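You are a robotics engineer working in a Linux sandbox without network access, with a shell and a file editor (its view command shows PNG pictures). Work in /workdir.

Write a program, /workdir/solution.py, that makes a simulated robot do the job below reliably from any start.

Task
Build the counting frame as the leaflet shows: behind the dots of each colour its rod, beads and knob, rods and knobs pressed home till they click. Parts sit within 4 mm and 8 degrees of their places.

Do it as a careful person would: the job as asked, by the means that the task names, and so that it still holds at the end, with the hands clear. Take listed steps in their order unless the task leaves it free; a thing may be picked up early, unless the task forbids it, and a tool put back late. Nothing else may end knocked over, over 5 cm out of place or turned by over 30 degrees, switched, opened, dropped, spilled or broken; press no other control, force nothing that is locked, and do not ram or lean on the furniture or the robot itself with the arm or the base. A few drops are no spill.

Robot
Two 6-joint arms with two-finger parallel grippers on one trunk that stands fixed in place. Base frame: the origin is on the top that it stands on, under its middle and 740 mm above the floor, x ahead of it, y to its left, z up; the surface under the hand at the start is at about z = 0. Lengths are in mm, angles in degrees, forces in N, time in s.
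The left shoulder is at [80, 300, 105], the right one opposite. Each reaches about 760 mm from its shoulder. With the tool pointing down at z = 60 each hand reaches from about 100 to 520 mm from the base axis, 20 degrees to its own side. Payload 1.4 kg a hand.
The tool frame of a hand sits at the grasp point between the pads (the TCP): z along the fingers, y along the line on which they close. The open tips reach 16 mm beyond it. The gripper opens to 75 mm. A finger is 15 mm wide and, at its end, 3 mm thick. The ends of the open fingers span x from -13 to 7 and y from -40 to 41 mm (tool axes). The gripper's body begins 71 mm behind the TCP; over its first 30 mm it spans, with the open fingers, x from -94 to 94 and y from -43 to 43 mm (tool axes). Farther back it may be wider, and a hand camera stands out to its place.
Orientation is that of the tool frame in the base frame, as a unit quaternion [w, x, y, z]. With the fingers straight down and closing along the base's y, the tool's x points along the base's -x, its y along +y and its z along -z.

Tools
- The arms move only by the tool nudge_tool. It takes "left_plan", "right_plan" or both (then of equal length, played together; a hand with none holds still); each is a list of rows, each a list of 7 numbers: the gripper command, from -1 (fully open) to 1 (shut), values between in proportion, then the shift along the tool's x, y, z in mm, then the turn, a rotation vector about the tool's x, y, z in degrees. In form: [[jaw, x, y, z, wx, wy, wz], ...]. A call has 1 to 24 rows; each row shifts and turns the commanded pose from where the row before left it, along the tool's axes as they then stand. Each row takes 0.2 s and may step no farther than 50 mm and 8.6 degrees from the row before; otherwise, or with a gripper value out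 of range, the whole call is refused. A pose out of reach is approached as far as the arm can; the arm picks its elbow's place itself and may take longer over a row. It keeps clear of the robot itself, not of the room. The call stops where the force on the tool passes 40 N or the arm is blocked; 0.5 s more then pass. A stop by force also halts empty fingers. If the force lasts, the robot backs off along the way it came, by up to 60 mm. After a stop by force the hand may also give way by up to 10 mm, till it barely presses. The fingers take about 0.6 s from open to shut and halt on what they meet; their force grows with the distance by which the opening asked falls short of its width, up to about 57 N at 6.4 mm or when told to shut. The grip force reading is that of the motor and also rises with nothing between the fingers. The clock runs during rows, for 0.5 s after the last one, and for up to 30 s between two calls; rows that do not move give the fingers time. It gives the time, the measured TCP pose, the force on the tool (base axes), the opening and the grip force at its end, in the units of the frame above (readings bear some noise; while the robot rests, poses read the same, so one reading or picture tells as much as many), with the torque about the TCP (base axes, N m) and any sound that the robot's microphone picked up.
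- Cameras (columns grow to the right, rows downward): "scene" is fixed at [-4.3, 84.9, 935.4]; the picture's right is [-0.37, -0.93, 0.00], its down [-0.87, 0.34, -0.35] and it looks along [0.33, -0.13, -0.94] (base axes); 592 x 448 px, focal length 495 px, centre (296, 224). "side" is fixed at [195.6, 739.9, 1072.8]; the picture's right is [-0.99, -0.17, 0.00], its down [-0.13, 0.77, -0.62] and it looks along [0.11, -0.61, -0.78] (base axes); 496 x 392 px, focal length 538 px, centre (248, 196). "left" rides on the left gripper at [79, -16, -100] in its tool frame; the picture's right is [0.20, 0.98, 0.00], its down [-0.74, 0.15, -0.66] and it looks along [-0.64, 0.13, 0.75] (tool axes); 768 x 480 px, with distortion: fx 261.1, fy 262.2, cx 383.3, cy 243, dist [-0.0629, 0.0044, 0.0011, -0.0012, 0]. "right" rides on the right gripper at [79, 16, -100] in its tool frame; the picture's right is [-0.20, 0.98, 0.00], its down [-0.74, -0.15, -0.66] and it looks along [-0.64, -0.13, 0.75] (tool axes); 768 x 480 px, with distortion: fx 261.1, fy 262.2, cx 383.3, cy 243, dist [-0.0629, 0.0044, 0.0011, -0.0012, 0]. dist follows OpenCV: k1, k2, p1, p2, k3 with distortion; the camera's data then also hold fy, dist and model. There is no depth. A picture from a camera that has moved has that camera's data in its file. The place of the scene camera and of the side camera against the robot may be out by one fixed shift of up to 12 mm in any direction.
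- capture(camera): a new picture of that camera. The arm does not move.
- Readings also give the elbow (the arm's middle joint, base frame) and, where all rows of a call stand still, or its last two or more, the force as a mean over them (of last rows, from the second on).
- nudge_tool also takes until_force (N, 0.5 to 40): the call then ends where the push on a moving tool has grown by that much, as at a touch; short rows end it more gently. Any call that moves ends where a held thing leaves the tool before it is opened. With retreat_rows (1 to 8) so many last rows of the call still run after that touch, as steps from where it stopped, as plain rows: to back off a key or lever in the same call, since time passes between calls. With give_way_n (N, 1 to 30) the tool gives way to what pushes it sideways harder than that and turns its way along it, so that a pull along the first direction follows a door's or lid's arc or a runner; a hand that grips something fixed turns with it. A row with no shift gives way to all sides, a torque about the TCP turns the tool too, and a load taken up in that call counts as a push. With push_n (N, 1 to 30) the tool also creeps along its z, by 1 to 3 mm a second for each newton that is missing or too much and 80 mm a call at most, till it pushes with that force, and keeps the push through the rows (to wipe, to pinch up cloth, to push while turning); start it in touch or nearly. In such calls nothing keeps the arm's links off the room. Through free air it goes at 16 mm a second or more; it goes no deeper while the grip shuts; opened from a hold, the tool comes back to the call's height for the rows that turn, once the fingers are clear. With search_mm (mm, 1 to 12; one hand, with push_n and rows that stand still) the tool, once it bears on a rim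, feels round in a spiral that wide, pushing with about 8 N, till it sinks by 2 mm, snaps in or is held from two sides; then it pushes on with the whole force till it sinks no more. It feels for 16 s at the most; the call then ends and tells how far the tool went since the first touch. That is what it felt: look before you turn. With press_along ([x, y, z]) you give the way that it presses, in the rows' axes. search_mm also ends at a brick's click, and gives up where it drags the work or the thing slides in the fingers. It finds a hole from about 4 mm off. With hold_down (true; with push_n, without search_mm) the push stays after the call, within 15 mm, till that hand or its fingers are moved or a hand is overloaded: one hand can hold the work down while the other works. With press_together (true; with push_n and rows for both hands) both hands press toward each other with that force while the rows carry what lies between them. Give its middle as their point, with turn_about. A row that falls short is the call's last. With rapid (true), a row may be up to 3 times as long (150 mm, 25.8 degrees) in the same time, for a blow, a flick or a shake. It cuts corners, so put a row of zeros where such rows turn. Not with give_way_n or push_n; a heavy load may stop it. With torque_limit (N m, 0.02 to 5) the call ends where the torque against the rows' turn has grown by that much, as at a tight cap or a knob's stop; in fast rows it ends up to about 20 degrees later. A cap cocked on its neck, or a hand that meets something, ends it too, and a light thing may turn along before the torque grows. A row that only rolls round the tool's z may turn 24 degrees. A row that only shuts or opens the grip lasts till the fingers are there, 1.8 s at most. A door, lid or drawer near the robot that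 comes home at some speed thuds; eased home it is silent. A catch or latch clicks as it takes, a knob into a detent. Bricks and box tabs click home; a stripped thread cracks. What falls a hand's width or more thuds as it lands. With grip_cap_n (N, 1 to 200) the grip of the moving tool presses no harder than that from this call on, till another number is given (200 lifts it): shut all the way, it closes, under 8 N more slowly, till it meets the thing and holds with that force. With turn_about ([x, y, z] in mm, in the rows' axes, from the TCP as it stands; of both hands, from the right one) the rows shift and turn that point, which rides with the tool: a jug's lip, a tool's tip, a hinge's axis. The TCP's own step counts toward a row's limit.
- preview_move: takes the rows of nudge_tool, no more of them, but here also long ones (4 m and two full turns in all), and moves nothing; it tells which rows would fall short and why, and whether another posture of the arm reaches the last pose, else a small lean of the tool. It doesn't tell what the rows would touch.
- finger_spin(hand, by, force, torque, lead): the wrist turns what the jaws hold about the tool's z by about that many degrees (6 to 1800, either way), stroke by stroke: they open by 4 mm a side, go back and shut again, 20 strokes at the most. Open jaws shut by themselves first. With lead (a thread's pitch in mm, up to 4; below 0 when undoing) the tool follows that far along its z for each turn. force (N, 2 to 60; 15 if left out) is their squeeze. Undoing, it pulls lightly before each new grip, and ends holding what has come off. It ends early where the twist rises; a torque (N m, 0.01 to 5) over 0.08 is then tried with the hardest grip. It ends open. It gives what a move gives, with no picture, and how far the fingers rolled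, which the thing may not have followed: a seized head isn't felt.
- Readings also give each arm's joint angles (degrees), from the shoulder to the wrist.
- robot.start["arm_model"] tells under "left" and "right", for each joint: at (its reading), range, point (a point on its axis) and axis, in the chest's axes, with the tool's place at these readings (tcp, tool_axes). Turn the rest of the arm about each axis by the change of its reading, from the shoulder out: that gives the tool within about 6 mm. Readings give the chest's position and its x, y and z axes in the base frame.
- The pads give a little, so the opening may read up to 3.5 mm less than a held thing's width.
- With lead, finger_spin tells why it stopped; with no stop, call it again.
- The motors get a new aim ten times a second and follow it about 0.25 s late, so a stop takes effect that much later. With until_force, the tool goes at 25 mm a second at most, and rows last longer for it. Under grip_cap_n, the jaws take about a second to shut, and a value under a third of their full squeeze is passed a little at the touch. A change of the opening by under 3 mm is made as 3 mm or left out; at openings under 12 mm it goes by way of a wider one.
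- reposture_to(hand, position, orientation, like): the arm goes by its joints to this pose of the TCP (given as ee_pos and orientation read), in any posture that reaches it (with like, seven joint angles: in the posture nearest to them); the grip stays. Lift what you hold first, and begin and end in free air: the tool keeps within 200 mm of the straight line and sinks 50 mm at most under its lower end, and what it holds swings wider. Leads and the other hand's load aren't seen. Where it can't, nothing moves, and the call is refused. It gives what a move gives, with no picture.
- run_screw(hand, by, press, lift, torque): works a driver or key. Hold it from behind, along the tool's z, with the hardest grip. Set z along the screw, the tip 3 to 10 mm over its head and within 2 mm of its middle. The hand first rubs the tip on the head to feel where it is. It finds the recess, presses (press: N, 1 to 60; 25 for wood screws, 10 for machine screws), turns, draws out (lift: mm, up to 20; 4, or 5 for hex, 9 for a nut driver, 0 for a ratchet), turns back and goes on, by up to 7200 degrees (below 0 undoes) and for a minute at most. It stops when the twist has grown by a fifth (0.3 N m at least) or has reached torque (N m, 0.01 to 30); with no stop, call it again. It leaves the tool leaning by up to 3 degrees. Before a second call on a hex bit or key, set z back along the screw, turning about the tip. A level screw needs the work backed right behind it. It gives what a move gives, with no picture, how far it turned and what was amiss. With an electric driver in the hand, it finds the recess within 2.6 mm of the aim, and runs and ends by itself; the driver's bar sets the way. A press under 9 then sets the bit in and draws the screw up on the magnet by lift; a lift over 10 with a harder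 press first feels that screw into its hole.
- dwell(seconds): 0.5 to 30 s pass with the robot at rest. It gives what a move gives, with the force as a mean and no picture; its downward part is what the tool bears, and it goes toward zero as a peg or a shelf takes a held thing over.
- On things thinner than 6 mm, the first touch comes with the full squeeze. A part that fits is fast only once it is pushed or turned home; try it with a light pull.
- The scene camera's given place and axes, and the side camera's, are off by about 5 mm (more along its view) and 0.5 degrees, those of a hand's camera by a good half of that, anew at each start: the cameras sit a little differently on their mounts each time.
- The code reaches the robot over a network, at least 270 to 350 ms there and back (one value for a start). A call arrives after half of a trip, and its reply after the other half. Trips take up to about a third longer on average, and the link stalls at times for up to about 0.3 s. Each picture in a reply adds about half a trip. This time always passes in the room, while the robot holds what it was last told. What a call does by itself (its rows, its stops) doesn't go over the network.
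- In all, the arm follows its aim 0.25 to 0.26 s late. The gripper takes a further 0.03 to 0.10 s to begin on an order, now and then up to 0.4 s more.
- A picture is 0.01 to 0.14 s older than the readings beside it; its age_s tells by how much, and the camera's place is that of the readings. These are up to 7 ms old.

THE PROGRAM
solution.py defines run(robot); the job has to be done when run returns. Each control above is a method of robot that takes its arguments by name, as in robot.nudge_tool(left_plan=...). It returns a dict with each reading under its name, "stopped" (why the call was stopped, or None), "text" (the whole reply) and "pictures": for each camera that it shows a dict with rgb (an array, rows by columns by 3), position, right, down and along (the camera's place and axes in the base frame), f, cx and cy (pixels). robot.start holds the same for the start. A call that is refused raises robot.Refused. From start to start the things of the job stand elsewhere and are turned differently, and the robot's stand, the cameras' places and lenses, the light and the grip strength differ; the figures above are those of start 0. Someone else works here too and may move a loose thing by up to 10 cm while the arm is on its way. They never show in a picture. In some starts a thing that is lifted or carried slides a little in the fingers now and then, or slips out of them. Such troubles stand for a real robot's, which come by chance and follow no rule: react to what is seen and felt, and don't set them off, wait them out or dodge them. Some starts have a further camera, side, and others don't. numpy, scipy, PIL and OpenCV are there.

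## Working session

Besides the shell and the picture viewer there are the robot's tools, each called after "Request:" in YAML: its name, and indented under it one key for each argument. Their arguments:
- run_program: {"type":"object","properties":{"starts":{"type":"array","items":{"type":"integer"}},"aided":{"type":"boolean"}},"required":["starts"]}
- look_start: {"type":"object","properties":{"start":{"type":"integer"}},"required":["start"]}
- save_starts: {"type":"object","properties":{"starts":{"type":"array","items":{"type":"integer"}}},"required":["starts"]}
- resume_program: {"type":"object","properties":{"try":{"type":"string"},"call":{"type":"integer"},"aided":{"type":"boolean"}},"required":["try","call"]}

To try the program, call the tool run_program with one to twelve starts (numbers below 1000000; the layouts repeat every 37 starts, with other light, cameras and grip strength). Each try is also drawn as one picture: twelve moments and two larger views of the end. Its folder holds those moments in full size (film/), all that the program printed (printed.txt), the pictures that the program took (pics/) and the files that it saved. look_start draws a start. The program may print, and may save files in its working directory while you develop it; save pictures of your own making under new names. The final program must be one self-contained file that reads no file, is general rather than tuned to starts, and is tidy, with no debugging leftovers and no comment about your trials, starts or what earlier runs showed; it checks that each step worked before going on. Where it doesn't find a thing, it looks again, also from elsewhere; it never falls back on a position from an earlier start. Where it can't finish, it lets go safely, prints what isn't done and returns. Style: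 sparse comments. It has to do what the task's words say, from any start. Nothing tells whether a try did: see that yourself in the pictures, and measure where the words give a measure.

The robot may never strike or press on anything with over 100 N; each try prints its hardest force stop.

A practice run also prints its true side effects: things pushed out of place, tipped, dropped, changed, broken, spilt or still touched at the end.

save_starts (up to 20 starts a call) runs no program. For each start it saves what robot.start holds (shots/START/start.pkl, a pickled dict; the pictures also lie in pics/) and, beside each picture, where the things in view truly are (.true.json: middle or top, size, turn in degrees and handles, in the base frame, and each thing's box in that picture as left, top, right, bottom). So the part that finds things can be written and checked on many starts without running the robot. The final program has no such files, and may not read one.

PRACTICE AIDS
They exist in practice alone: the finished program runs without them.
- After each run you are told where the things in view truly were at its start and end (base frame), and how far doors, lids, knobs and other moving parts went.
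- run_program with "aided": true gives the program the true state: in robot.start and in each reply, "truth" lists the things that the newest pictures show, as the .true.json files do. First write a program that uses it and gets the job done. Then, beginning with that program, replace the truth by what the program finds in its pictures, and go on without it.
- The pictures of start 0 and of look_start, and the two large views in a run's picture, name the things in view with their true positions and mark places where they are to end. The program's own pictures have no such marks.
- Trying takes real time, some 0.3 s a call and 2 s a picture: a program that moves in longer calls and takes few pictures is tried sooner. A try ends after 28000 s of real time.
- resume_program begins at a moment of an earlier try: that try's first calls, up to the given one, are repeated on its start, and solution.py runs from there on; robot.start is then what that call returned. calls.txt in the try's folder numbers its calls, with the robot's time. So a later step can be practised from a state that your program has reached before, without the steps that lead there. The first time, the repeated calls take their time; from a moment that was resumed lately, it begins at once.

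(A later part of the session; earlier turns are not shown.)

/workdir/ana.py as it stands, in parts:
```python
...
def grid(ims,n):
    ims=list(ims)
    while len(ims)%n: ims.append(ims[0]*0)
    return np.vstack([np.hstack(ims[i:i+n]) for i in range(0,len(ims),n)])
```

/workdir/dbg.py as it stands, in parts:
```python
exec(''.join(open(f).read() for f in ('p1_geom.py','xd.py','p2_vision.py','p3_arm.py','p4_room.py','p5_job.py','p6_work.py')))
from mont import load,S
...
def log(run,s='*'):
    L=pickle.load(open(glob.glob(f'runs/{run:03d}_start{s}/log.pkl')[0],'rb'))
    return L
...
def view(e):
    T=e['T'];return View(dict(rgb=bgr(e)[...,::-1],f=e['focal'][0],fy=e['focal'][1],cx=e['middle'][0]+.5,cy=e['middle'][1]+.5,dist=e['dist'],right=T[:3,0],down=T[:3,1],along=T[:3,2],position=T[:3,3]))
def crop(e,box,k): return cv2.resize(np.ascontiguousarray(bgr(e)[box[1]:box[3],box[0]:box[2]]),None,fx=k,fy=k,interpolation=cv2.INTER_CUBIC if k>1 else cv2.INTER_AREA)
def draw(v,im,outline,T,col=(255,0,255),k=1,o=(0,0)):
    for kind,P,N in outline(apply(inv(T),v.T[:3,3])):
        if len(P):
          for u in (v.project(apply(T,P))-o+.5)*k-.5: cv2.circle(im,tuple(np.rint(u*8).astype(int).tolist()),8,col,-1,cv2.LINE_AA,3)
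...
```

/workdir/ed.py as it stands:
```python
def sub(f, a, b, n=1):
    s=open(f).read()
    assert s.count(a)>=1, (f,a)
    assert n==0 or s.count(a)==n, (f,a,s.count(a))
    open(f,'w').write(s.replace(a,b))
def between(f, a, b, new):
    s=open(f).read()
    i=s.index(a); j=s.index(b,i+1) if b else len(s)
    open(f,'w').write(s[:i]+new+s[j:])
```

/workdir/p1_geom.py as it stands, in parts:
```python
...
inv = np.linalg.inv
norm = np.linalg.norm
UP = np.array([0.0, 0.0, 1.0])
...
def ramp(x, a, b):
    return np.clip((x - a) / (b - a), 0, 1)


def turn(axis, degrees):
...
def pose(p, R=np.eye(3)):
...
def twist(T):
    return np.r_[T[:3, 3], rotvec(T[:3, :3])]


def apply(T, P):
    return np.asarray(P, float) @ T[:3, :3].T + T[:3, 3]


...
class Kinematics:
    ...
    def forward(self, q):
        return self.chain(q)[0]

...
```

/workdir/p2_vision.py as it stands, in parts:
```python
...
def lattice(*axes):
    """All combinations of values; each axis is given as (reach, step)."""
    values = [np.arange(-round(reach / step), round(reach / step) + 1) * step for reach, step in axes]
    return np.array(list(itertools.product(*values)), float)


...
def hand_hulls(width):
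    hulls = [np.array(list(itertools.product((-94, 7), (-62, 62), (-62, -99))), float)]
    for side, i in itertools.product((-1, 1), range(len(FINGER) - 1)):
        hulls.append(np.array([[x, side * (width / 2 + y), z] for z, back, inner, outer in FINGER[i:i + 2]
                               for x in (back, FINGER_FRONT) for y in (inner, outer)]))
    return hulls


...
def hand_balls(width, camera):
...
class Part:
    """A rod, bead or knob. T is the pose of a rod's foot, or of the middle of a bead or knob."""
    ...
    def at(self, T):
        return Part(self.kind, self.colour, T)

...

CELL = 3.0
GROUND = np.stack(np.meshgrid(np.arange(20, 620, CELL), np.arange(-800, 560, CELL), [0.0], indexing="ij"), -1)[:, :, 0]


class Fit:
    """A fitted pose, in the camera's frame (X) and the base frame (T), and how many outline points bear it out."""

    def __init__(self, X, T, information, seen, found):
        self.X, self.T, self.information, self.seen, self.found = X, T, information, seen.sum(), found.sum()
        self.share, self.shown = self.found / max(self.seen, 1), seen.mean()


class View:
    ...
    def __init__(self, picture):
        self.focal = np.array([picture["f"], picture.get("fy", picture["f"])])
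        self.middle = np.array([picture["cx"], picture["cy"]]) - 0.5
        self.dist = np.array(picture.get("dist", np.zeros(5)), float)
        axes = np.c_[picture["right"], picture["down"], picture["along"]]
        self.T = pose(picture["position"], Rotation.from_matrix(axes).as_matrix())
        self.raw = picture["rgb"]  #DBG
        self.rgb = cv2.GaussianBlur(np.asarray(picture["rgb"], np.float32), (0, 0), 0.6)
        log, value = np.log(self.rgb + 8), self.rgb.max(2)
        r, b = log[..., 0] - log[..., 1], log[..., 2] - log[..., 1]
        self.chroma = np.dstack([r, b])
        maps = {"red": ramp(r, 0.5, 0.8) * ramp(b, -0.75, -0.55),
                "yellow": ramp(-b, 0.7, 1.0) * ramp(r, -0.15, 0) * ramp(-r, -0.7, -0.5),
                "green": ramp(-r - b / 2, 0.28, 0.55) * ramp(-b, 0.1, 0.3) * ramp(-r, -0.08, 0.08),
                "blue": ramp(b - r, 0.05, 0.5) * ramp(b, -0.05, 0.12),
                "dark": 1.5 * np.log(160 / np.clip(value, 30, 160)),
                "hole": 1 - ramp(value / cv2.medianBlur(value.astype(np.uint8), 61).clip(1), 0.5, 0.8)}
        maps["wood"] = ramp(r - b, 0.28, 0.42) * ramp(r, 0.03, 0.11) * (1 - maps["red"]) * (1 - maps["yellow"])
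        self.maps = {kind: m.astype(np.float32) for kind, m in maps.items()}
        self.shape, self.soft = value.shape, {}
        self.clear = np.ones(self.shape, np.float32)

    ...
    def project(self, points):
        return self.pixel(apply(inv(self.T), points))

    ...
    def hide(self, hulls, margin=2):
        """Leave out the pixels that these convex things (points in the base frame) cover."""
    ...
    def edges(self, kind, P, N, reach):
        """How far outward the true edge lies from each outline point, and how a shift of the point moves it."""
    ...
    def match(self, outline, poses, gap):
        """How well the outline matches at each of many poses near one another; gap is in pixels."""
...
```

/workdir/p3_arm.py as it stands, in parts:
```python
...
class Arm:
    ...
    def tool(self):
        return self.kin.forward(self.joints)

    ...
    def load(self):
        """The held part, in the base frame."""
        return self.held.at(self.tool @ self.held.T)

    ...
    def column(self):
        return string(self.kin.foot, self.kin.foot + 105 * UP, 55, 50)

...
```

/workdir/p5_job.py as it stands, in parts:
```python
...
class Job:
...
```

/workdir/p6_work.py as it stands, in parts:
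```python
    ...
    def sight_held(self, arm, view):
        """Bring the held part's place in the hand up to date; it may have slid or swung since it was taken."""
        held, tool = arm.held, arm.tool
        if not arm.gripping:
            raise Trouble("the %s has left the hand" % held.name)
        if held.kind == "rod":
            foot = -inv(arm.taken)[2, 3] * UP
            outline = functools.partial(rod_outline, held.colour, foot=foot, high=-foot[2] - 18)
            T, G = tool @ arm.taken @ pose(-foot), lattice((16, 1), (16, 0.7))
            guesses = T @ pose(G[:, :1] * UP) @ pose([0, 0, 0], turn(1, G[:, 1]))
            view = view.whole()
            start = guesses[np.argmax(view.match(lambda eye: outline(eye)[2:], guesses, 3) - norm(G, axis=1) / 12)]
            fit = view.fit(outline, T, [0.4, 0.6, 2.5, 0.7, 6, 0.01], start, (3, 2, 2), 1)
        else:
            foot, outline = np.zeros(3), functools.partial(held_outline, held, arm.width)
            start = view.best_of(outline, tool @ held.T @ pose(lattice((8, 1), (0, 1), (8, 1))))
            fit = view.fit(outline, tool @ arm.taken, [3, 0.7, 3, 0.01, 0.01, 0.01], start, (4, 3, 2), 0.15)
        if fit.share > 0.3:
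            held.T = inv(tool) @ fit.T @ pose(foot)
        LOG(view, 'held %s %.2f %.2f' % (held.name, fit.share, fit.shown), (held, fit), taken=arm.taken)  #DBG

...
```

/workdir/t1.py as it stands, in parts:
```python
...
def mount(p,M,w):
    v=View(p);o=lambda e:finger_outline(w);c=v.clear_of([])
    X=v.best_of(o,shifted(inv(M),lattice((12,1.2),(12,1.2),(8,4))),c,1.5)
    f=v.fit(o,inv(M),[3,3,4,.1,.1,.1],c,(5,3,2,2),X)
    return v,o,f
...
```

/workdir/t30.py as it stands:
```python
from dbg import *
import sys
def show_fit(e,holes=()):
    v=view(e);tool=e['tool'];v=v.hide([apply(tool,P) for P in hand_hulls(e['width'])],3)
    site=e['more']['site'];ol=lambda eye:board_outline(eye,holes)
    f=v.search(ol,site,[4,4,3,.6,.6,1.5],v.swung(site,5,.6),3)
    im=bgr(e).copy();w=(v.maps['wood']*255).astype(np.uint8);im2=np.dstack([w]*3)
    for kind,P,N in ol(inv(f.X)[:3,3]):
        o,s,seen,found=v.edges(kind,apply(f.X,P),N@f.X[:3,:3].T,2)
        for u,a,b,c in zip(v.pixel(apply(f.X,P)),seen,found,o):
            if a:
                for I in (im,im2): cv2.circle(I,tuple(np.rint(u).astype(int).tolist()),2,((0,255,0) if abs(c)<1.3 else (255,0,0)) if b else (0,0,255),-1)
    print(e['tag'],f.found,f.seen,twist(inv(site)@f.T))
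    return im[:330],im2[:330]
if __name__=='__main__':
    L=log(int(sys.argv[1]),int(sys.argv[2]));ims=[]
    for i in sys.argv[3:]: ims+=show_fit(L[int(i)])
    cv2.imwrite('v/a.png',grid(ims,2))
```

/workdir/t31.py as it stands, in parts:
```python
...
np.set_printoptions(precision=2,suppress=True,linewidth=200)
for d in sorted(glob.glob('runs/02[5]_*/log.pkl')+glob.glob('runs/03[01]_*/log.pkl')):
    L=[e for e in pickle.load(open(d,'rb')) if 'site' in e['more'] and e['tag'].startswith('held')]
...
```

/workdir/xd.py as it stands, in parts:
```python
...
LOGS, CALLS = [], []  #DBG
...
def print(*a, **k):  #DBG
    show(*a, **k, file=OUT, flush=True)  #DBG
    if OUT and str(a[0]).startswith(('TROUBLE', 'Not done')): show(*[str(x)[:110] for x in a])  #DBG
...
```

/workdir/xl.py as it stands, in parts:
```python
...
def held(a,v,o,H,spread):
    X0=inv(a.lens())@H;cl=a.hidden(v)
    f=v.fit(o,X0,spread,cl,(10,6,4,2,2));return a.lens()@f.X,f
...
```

```bash
cd /workdir && cat > t33.py <<'EOF'
from dbg import *
import re
np.set_printoptions(precision=1,suppress=True,linewidth=250)
class R: start=load(0)
J=Job(R)
def col(arm,q,w):
    hand=hand_balls(round(w),tuple(arm.mount[:3,3]));c=arm.column()[:,:3]
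    P=apply(arm.kin.forward(q),hand[:,:3]);d=cdist(P,c).min(1)-hand[:,3]
    return np.array([d[hand[:,0]<20].min()-76,d[hand[:,0]>=20].min()-52])
near=[]
for d in sorted(glob.glob('runs/0[23]*/calls.pkl')):
    C=pickle.load(open(d,'rb'))
    for i,c in enumerate(C):
        if len(c)<11 or c[10] is None: continue
        arm=J.arms[c[1]=='right'];g=col(arm,c[10],c[3])
        bad=[x for x in c[7] if 'out of reach' in x]
        if bad: print(d[5:16],c[0],'prev',col(arm,C[i-1][10],c[3]) if C[i-1][10] is not None else '','aim',g,'read',col(arm,c[8],c[3]),c[10],bad[0][55:150])
        elif g.min()<3: near.append((d[5:16],c[0],g,c[10]))
for n in near[:40]: print('ok',*n)
EOF
python3 t33.py
```

```text
022_start3/ 712.8 prev [353.  293.6] aim [347.  287.7] read [346.7 287.3] [29.6 43.7 33.6 88.5  1.8 -6.3] an: row 1 (row 1: joint 4 at its end (1 is at the shoulder); short by 3.0 mm and 0.0 degrees)
023_start2/ 463.5 prev [62.9  1.8] aim [ 43.4 -19.7] read [124.3  74.2] [ 51.5 -14.1 143.5  47.    7.8   9.4] an: row 6 (row 6: the arm would meet the robot's body; short by 3.0 mm and 0.0 degrees)
023_start3/ 790.6 prev [-0.6 93.9] aim [-11.2  65. ] read [-6.8 70.9] [ 18.9 -39.  137.2  75.7  -9.9 -54. ] an: row 8 (row 8: the arm would meet the robot's body; short by 3.0 mm and 0.0 degrees)
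023_start3/ 792.5 prev [-11.2  65. ] aim [-5.5 44. ] read [-8.  69.3] [ 12.4 -35.  145.2  63.3  -8.8 -47.6] an: row 3 (row 3: the arm would meet the robot's body; short by 4.0 mm and 0.0 degrees)
023_start3/ 794.5 prev [-5.5 44. ] aim [-3.7 38. ] read [-7.2 67.6] [ 11.4 -33.1 150.7  55.8  -8.6 -46.6] an: row 3 (row 3: the arm would meet the robot's body; short by 3.0 mm and 0.0 degrees)
023_start3/ 822.4 prev [ 25.9 113.8] aim [  4.2 121.9] read [ -7.  105.3] [ 10.3  11.6 121.   93.   -7.9 -53.3] an: row 10 (row 10: joint 4 at its end (1 is at the shoulder); short by 3.0 mm and 0.0 degrees)
025_start2/ 482.5 prev [75.8 19.7] aim [54.4 -5.2] read [117.3  71.6] [ 51.  -18.1 143.4  41.1   9.2   9.2] an: row 4 (row 4: the arm would meet the robot's body; short by 3.0 mm and 1.0 degrees)
025_start34 627.7 prev [60.   3.1] aim [51.9 -3.8] read [77.5 18.7] [ 70.9 -17.1 139.1  54.7  -0.6  -4.4] an: row 4 (row 4: the arm would meet the robot's body; short by 3.0 mm and 1.0 degrees)
030_start10 1252.5 prev [374.9 318.1] aim [357.7 298.9] read [360.3 301.1] [-53.   24.8  34.7  80.1 -10.6 -14.9] n: row 8 (row 8: joint 4 at its end (1 is at the shoulder); short by 12.0 mm and 1.0 degrees)
030_start9/ 1298.4 prev [ 17.8 -19.3] aim [ -6.  -47.6] read [60.2 37.8] [-19.5 -23.6 164.9  29.8  47.8  37.3] an: row 4 (row 4: the arm would meet the robot's body; short by 3.0 mm and 1.0 degrees)
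031_start10 741.6 prev [67.2  8.1] aim [56.3 -2.7] read [81.  22.1] [ 22.  -18.  140.1  48.5  -1.5  -2.6] an: row 5 (row 5: the arm would meet the robot's body; short by 4.0 mm and 1.0 degrees)
031_start10 742.8 prev [56.3 -2.7] aim [ 45.4 -13.2] read [81.1 22.2] [ 22.  -17.1 142.2  49.5  -1.4  -2.6] an: row 1 (row 1: the arm would meet the robot's body; short by 3.0 mm and 1.0 degrees)
031_start21 490.5 prev [34.6  3. ] aim [ 18.  -10.8] read [53.8 22.6] [  8.8 -41.7 147.4  53.6 -17.4 -24.7] an: row 4 (row 4: the arm would meet the robot's body; short by 4.0 mm and 1.0 degrees)
031_start21 491.6 prev [ 18.  -10.8] aim [  2.4 -19.6] read [53.4 22.2] [  8.8 -41.  149.5  57.8 -16.2 -24.7] an: row 1 (row 1: the arm would meet the robot's body; short by 4.0 mm and 1.0 degrees)
ok 023_start2/ 455.7 [62.9  1.8] [ 51.5 -15.4 140.9  42.8   8.4   9.4]
ok 023_start2/ 461.4 [62.9  1.8] [ 51.5 -15.4 140.9  42.8   8.4   9.4]
ok 023_start2/ 469.1 [ 43.4 -19.7] [ 51.5 -14.1 143.5  47.    7.8   9.4]
ok 023_start3/ 712.5 [-11.8  65.6] [ 19.9 -38.6 137.   76.2 -10.5 -54.8]
ok 023_start3/ 788.1 [-0.6 93.9] [ 18.7 -37.  126.   85.5  -9.9 -54.5]
ok 023_start3/ 1087.5 [-2.5 39. ] [ -5.1 -44.5 139.8  70.7 -17.  -48.9]
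ok 023_start3/ 1091.3 [ 2.4 23.3] [-11.7 -40.9 148.2  57.7 -14.2 -41.6]
ok 023_start3/ 1094.6 [ 0.2 22.9] [-12.4 -39.4 154.2  49.9 -14.  -40.9]
ok 023_start3/ 1098.5 [ 1.9 23. ] [-12.6 -41.2 153.7  49.9 -13.7 -40.5]
ok 023_start3/ 1100.5 [-2.4 21.2] [-12.6 -42.9 155.   49.9 -13.7 -40.5]
ok 023_start3/ 1104.3 [-0.9 22.1] [-12.6 -42.7 154.5  49.9 -13.7 -40.6]
ok 023_start8/ 759.1 [ 2.9 10.8] [ 26.  -48.5 146.6  61.  -20.9 -40.4]
ok 023_start8/ 762.2 [ 2.  13.8] [ 26.4 -46.5 150.3  55.3 -21.1 -40.8]
ok 023_start8/ 765.9 [-0.  12.7] [ 24.6 -45.7 156.7  47.5 -19.8 -39.2]
ok 023_start8/ 770.4 [ 0.2 12.7] [ 24.6 -45.6 156.7  47.5 -19.6 -39. ]
ok 030_start9/ 1290.9 [ 17.8 -19.3] [-19.5 -24.7 162.3  25.3  51.2  37.3]
ok 030_start9/ 1296.7 [ 17.8 -19.3] [-19.5 -24.7 162.3  25.3  51.2  37.3]
ok 030_start9/ 1304.1 [ -6.  -47.6] [-19.5 -23.6 164.9  29.8  47.8  37.3]
ok 031_start10 748.4 [ 45.4 -13.2] [ 22.  -17.1 142.2  49.5  -1.4  -2.6]
ok 031_start10 754.1 [ 34.6 -23.2] [ 22.  -16.2 144.3  50.5  -1.4  -2.6]
ok 031_start21 488.9 [34.6  3. ] [  8.8 -42.5 145.3  49.5 -18.5 -24.7]
ok 031_start21 497.3 [  2.4 -19.6] [  8.8 -41.  149.5  57.8 -16.2 -24.7]
ok 031_start21 502.9 [-12.5 -21.8] [  8.8 -40.2 151.7  62.  -15.  -24.7]
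```

```bash
cd /workdir && mkdir -p bak/b31 && cp p*.py bak/b31/ && cat > e.py <<'EOF'
from ed import *
sub('p2_vision.py','''class Fit:
''','''def balanced(chroma):
    """Chroma without the picture's colour cast, which the green table gives away."""
    off, cast = chroma[::4, ::4].reshape(-1, 2) - TABLE_CHROMA, np.zeros(2)
    for reach in (0.12, 0.08, 0.05):
        table = (abs(off - cast) < [reach, 1.4 * reach]).all(1) & (off.sum(1) < 0.1)
        if table.mean() > 0.04:
            cast = np.median(off[table], 0)
    return chroma - cast.astype(np.float32)


class Fit:
''')
sub('p2_vision.py','''CELL = 3.0
''','''TABLE_CHROMA = np.array([-0.09, -0.22])
CELL = 3.0
''')
sub('p2_vision.py','''        r, b = log[..., 0] - log[..., 1], log[..., 2] - log[..., 1]
        self.chroma = np.dstack([r, b])
''','''        self.chroma = balanced(log[..., ::2] - log[..., 1:2])
        r, b = self.chroma[..., 0], self.chroma[..., 1]
''')
sub('p2_vision.py','ramp(r - b, 0.28, 0.42) * ramp(r, 0.03, 0.11)','ramp(r - b, 0.26, 0.4) * ramp(r, 0.01, 0.09)')
EOF
python3 e.py && python3 t31.py | cut -c1-120 | awk 'NR%2' ; python3 t30.py 31 20 76 162 230
```

```text
025_start1/ l top r[0.23 0.25 0.26] b-0.41 table r[-0.09 -0.08 -0.06] b-0.23
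025_start18 r top r[0.2  0.22 0.23] b-0.39 side r[0.07 0.09 0.16] b-0.35 table r[-0.1  -0.09 -0.07] b-0.22
025_start29 r top r[0.2  0.22 0.24] b-0.40 side r[0.07 0.1  0.13] b-0.39 table r[-0.1  -0.09 -0.06] b-0.24
025_start34 r top r[0.19 0.21 0.22] b-0.40 side r[0.05 0.08 0.11] b-0.36 table r[-0.09 -0.09 -0.07] b-0.23
025_start8/ l top r[0.22 0.24 0.26] b-0.41 side r[0.09 0.11 0.15] b-0.35 table r[-0.1  -0.08 -0.06] b-0.23
030_start10 l top r[0.2  0.24 0.26] b-0.41 side r[0.1  0.11 0.12] b-0.34 table r[-0.09 -0.07  0.17] b-0.24
030_start11 r top r[0.19 0.22 0.24] b-0.40 side r[0.08 0.1  0.14] b-0.35 table r[-0.1  -0.08 -0.05] b-0.23
030_start14 l top r[0.2  0.22 0.24] b-0.42 side r[0.09 0.11 0.13] b-0.38 table r[-0.09 -0.08 -0.07] b-0.23
030_start15 l top r[0.21 0.23 0.26] b-0.40 side r[0.11 0.13 0.15] b-0.35 table r[-0.09 -0.08 -0.06] b-0.22
030_start16 l top r[0.21 0.23 0.25] b-0.40 side r[0.05 0.07 0.08] b-0.31 table r[-0.09 -0.08 -0.07] b-0.23
030_start19 l top r[0.2  0.22 0.25] b-0.41 side r[0.08 0.1  0.13] b-0.36 table r[-0.09 -0.08  0.  ] b-0.24
030_start9/ r top r[0.19 0.2  0.22] b-0.40 side r[0.11 0.12 0.13] b-0.36 table r[-0.09 -0.09 -0.06] b-0.23
031_start12 r top r[0.18 0.21 0.24] b-0.40 side r[0.11 0.13 0.15] b-0.36 table r[-0.09 -0.08 -0.06] b-0.24
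031_start14 r top r[0.19 0.2  0.22] b-0.40 side r[0.06 0.1  0.15] b-0.36 table r[-0.09 -0.08 -0.06] b-0.23
031_start16 r top r[0.19 0.21 0.23] b-0.40 side r[0.06 0.11 0.14] b-0.37 table r[-0.09 -0.09 -0.07] b-0.22
031_start19 r top r[0.2  0.21 0.24] b-0.41 side r[0.06 0.07 0.1 ] b-0.33 table r[-0.09 -0.08  0.22] b-0.24
031_start20 r top r[0.19 0.21 0.24] b-0.41 side r[0.06 0.09 0.13] b-0.39 table r[-0.09 -0.09 -0.08] b-0.23
031_start9/ r top r[0.19 0.2  0.21] b-0.39 table r[-0.09 -0.08 -0.07] b-0.24
held yellow bead 0.94 0.57 158.0 224.0 [ 1.16  1.96 -0.09 -0.08 -0.13  0.45]
held green bead 0.90 0.65 188.0 257.0 [-0.36  0.27  0.44  0.03  0.13  0.05]
held red knob 0.92 0.54 128.0 253.0 [-0.51  0.61 -2.94 -0.26 -0.02 -0.07]
```

```bash
cd /workdir && cat > t34.py <<'EOF'
# held rod estimator on all logged views
from dbg import *
import sys
np.set_printoptions(precision=1,suppress=True,linewidth=200)
def est(e,w):
    v=view(e);tool=e['tool'];taken=e['more']['taken'];colour=e['tag'].split()[1]
    foot=-inv(taken)[2,3]*UP
    outline=functools.partial(rod_outline,colour,foot=foot,high=-foot[2]-18)
    T,G=tool@taken@pose(-foot),lattice((16,1),(16,.7))
    guesses=T@pose(G[:,:1]*UP)@pose([0,0,0],turn(1,G[:,1]))
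    tip,peg=(v.match(lambda eye:outline(eye)[s],guesses,3) for s in (slice(2,4),slice(4,None)))
    k=np.argmax(w*tip+peg-norm(G,axis=1)*(1/12 if w==1 else .3))
    fit=v.fit(outline,T,[.4,.6,2.5,.7,6,.01],guesses[k],(3,2,2),1)
    kind,P,N=outline(inv(fit.X)[:3,3])[2];o,_,seen,found=v.edges(kind,apply(fit.X,P),N@fit.X[:3,:3].T,2)
    H=inv(tool)@fit.T@pose(foot)
    return twist(inv(taken)@H)[:3],(found&(abs(o)<1.3)).sum(),G[k],tip[k],peg[k]
n=0
for d in sorted(glob.glob('runs/03[01]_*/log.pkl')+glob.glob('runs/025_*/log.pkl')):
    L=pickle.load(open(d,'rb'));last=None
    for i,e in enumerate(L):
        if e['tag'].startswith('held') and ' rod' in e['tag'] and 'taken' in e['more']:
            key=e['more']['taken'].tobytes()
            c=c+1 if key==last else 0;last=key
            if c>3: continue
            a,b=est(e,1),est(e,6);n+=1
            if a[1]<4 or b[1]<4 or norm(a[0]-b[0])>1: print(d[5:16],i,e['tag'][5:15],'old',a[0],a[1],'new',b[0],b[1],b[2],'%.1f %.1f'%b[3:])
print(n)
EOF
python3 t34.py
```

```text
025_start1/ 31 green rod  old [-2.1  0.9 -0.2] 3 new [-2.1  0.9 -0.2] 3 [-1.  -0.7] 7.1 10.8
025_start18 39 green rod  old [-1.7  0.  -0.8] 2 new [-1.6 -0.  -0.8] 2 [ 0.  -4.2] 3.3 12.8
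025_start18 57 red rod 0. old [-1.  -0.  -1.5] 3 new [-1.1 -0.  -1.5] 3 [-1.  0.] 5.0 9.0
025_start2/ 23 green rod  old [-4.9  0.3  1.5] 3 new [-4.9  0.3  1.5] 3 [0.  1.4] 7.2 3.6
025_start2/ 35 yellow rod old [-4.8  1.6 -1.2] 2 new [-2.5  1.2 -2.5] 2 [-2.   1.4] 6.1 7.0
025_start29 22 blue rod 0 old [-7.3  0.4 -1.5] 5 new [-8.3  0.5 -0.2] 5 [-2.   2.8] 7.1 4.4
025_start34 21 green rod  old [-2.8  0.5 -0.5] 3 new [-2.7  0.5 -0.4] 3 [-1.   0.7] 6.2 13.8
025_start34 31 yellow rod old [ 0.9 -0.2  0.7] 3 new [ 0.9 -0.2  0.7] 3 [1. 0.] 7.1 18.6
025_start5/ 11 blue rod 0 old [-2.2  0.2  0.4] 5 new [-2.8  0.3  1.4] 5 [0. 0.] 6.9 11.9
025_start5/ 29 yellow rod old [-3.6 -0.6 -0.8] 3 new [-3.5 -0.6 -0.8] 1 [-1.   5.6] 7.3 15.8
025_start5/ 41 red rod 0. old [-2.9 -0.6 -1.9] 3 new [-2.9 -0.6 -1.9] 3 [-3.   4.2] 7.3 11.3
025_start8/ 21 green rod  old [ 0.2  0.4 -1.5] 5 new [-1.   0.5 -0.1] 5 [-1.  -0.7] 7.2 15.3
025_start8/ 34 yellow rod old [-3.9  0.1 -1.1] 2 new [-3.9  0.1 -1.1] 2 [-2.   5.6] 7.3 13.9
025_start8/ 36 yellow rod old [-3.9  0.2 -1. ] 3 new [-3.9  0.2 -1. ] 3 [-1.   6.3] 7.0 10.7
025_start8/ 37 yellow rod old [-4.4  0.3 -0.9] 3 new [-4.4  0.3 -0.9] 3 [-1.   5.6] 7.1 10.6
030_start10 31 yellow rod old [-2.2 -0.3  0.1] 3 new [-2.2 -0.3  0.1] 3 [0.  2.1] 7.2 16.8
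030_start11 29 yellow rod old [-2.4 -0.3 -0.9] 2 new [-2.4 -0.3 -0.9] 2 [-1.   4.2] 7.3 15.6
030_start11 32 yellow rod old [-2.9 -0.2 -0.5] 3 new [-2.9 -0.2 -0.5] 3 [-1.   4.9] 7.3 17.2
030_start12 31 yellow rod old [ 0.9  0.1 -1.4] 3 new [ 0.9  0.1 -1.4] 3 [-1.   0.7] 7.0 18.9
030_start12 39 red rod 0. old [-0.1  0.  -2.4] 5 new [-2.1  0.2  0. ] 5 [-1.   0.7] 7.3 17.1
030_start14 32 yellow rod old [-3.4  0.5 -0.9] 3 new [-3.4  0.5 -0.9] 3 [-1.   2.1] 7.0 11.6
030_start15 11 blue rod 0 old [-2.5  0.7 -0.2] 3 new [-2.5  0.7 -0.2] 3 [-1.   0.7] 6.8 12.5
030_start15 29 yellow rod old [-1.2  0.5 -0.2] 3 new [-1.2  0.5 -0.2] 3 [-1.   2.1] 7.2 11.9
030_start15 32 yellow rod old [-1.2  0.7  0.1] 3 new [-0.3  0.6 -1.2] 3 [-1.   1.4] 6.9 7.7
030_start15 40 red rod 0. old [-0.5  0.5 -2.3] 5 new [-2.7  0.7 -0. ] 5 [-2.   2.1] 7.0 10.5
030_start15 41 red rod 0. old [-4.2  1.  -0.3] 5 new [-2.2  0.8 -2.5] 5 [-2.   2.1] 7.1 10.8
030_start16 12 blue rod 0 old [-8.9  1.1  1. ] 3 new [-8.9  1.1  1. ] 3 [-1.   3.5] 6.5 15.3
030_start19 11 blue rod 0 old [-4.   0.6 -1. ] 3 new [-4.   0.6 -1. ] 3 [-2.   1.4] 6.6 13.8
030_start19 31 yellow rod old [-1.6  0.4 -2.4] 3 new [-1.6  0.4 -2.4] 3 [-3.   0.7] 7.3 9.4
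030_start19 32 yellow rod old [ 0.1  0.1 -2. ] 3 new [ 0.1  0.1 -2. ] 3 [-3.   0.7] 7.1 9.1
031_start10 22 green rod  old [ 0.2 -0.8 -1.6] 4 new [-0.6 -0.7 -0.5] 4 [-1.   0.7] 6.9 16.4
031_start10 31 yellow rod old [-1.7 -0.6 -0.6] 3 new [-1.7 -0.6 -0.6] 3 [-1.   2.8] 7.2 15.3
031_start12 24 green rod  old [-1.2 -0.5 -0.5] 3 new [-1.2 -0.5 -0.5] 3 [-1.   0.7] 7.2 13.7
031_start14 31 yellow rod old [-0.3 -0.  -0. ] 3 new [-0.3 -0.  -0. ] 3 [-1.   1.4] 7.1 15.4
031_start16 11 blue rod 0 old [-2.4  0.6  0.5] 3 new [-2.4  0.6  0.5] 3 [0. 0.] 6.5 14.1
031_start16 12 blue rod 0 old [-6.4  0.9  0.1] 1 new [-6.4  0.9  0.1] 1 [-1.   2.1] 5.7 15.8
031_start16 39 red rod 0. old [-4.6  0.6 -0.6] 2 new [-5.3  0.7 -0.6] 5 [-2.   2.8] 7.2 15.4
031_start19 32 yellow rod old [-1.2  0.3 -1.6] 3 new [-1.1  0.3 -1.6] 3 [-2.   2.1] 7.1 8.3
031_start20 20 green rod  old [-4.1 -0.7 -0.9] 3 new [-4.1 -0.7 -0.9] 3 [-2.   1.4] 7.1 8.7
031_start20 21 green rod  old [ 0.7 -1.2 -4.2] 5 new [-3.3 -0.7 -0.7] 5 [-2.   0.7] 6.9 5.9
031_start20 31 yellow rod old [-2.5  0.2 -0.6] 3 new [-2.5  0.2 -0.6] 3 [-1.   3.5] 7.2 13.2
031_start21 13 blue rod 0 old [ 1.6 -0.5  0.4] 1 new [-1.3  0.   0.1] 3 [0.  0.7] 3.7 15.7
031_start9/ 11 blue rod 0 old [-1.2 -2.1 -0.5] 3 new [-8.1 -0.8 -0.9] 5 [-2.   2.8] 5.8 11.3
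031_start9/ 12 blue rod 0 old [-0.2 -2.4 -0.4] 2 new [-8. -1. -1.] 5 [-1.   3.5] 6.8 10.6
031_start9/ 13 blue rod 0 old [-1.9 -2.  -0.6] 2 new [-8.  -1.  -1.1] 5 [-1.   3.5] 6.6 11.0
031_start9/ 14 blue rod 0 old [-0.7 -2.3 -0.4] 2 new [-8.2 -1.  -1. ] 5 [-1.   3.5] 6.5 10.9
348
```

```bash
cd /workdir && cat > t35.py <<'EOF'
from dbg import *
import sys
class A: pass
def run_held(e):
    class R: start=load(0)
    v=view(e);J=Job.__new__(Job);arm=A();arm.tool=e['tool'];arm.taken=e['more']['taken'];arm.width=e['width'];arm.gripping=True
    c,kind=e['tag'].split()[1:3];arm.held=Part(kind,c,e['held']);CALLS.append((0,))
    v=v.hide([apply(e['tool'],P) for P in hand_hulls(e['width'])],3)
    J.sight_held(arm,v);tag=LOGS.pop()['tag']
    return v,arm.held.at(e['tool']@arm.held.T),twist(inv(arm.taken)@arm.held.T),tag
if __name__=='__main__':
  ims=[]
  for a in sys.argv[1:]:
    run,s,i=map(int,a.split(':'));e=log(run,s)[i];v,p,tw,tag=run_held(e)
    u=np.rint(v.project(p.tip[None])[0]).astype(int);box=(u[0]-28,u[1]-28,u[0]+28,u[1]+28)
    im=crop(e,box,6);draw(v,im,p.outline,p.T,k=6,o=box[:2]);cv2.putText(im,a,(4,16),0,.5,(255,0,255),2);ims.append(im);print(a,tw,tag)
  cv2.imwrite('v/a.png',grid(ims,4))
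EOF
cat > e.py <<'EOF'
from ed import *
sub('p6_work.py','''            start = guesses[np.argmax(view.match(lambda eye: outline(eye)[2:], guesses, 3) - norm(G, axis=1) / 12)]
''','''            tip, peg = (view.match(lambda eye: outline(eye)[end], guesses, 3) for end in (slice(2, 4), slice(4, None)))
            start = guesses[np.argmax(6 * tip + peg - 0.3 * norm(G, axis=1))]
''')
EOF
python3 e.py; python3 t35.py 25:18:39 25:2:35 25:5:29 25:8:34 30:11:29 30:16:12 31:16:12 31:21:13 31:9:14 31:20:20 30:15:41 25:18:57
```

```text
25:18:39 [-1.56 -0.01 -0.81 -0.37  1.08 -0.01] held green rod 0.77 1.00
25:2:35 [-2.53  1.25 -2.49 -0.54  2.89  0.  ] held yellow rod 0.69 1.00
25:5:29 [-3.49 -0.61 -0.77 -0.19  3.85 -0.  ] held yellow rod 0.89 1.00
25:8:34 [-3.93  0.12 -1.07 -0.29  4.42 -0.  ] held yellow rod 0.80 1.00
30:11:29 [-2.39 -0.34 -0.95 -0.06  2.65  0.  ] held yellow rod 0.71 1.00
30:16:12 [-8.89  1.08  0.98  0.1   4.27 -0.  ] held blue rod 0.82 1.00
31:16:12 [-6.45  0.87  0.1   0.04  3.12 -0.  ] held blue rod 0.82 1.00
31:21:13 [-1.32  0.05  0.13  0.11  0.62  0.  ] held blue rod 0.85 1.00
31:9:14 [-8.18 -0.98 -1.    0.05  3.83  0.  ] held blue rod 0.95 1.00
31:20:20 [-4.07 -0.72 -0.88 -0.57  2.79 -0.  ] held green rod 0.80 1.00
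30:15:41 [-2.17  0.78 -2.52  0.34  2.64  0.  ] held red rod 0.62 1.00
25:18:57 [-1.05 -0.01 -1.46 -0.39  1.29 -0.  ] held red rod 0.56 1.00
```

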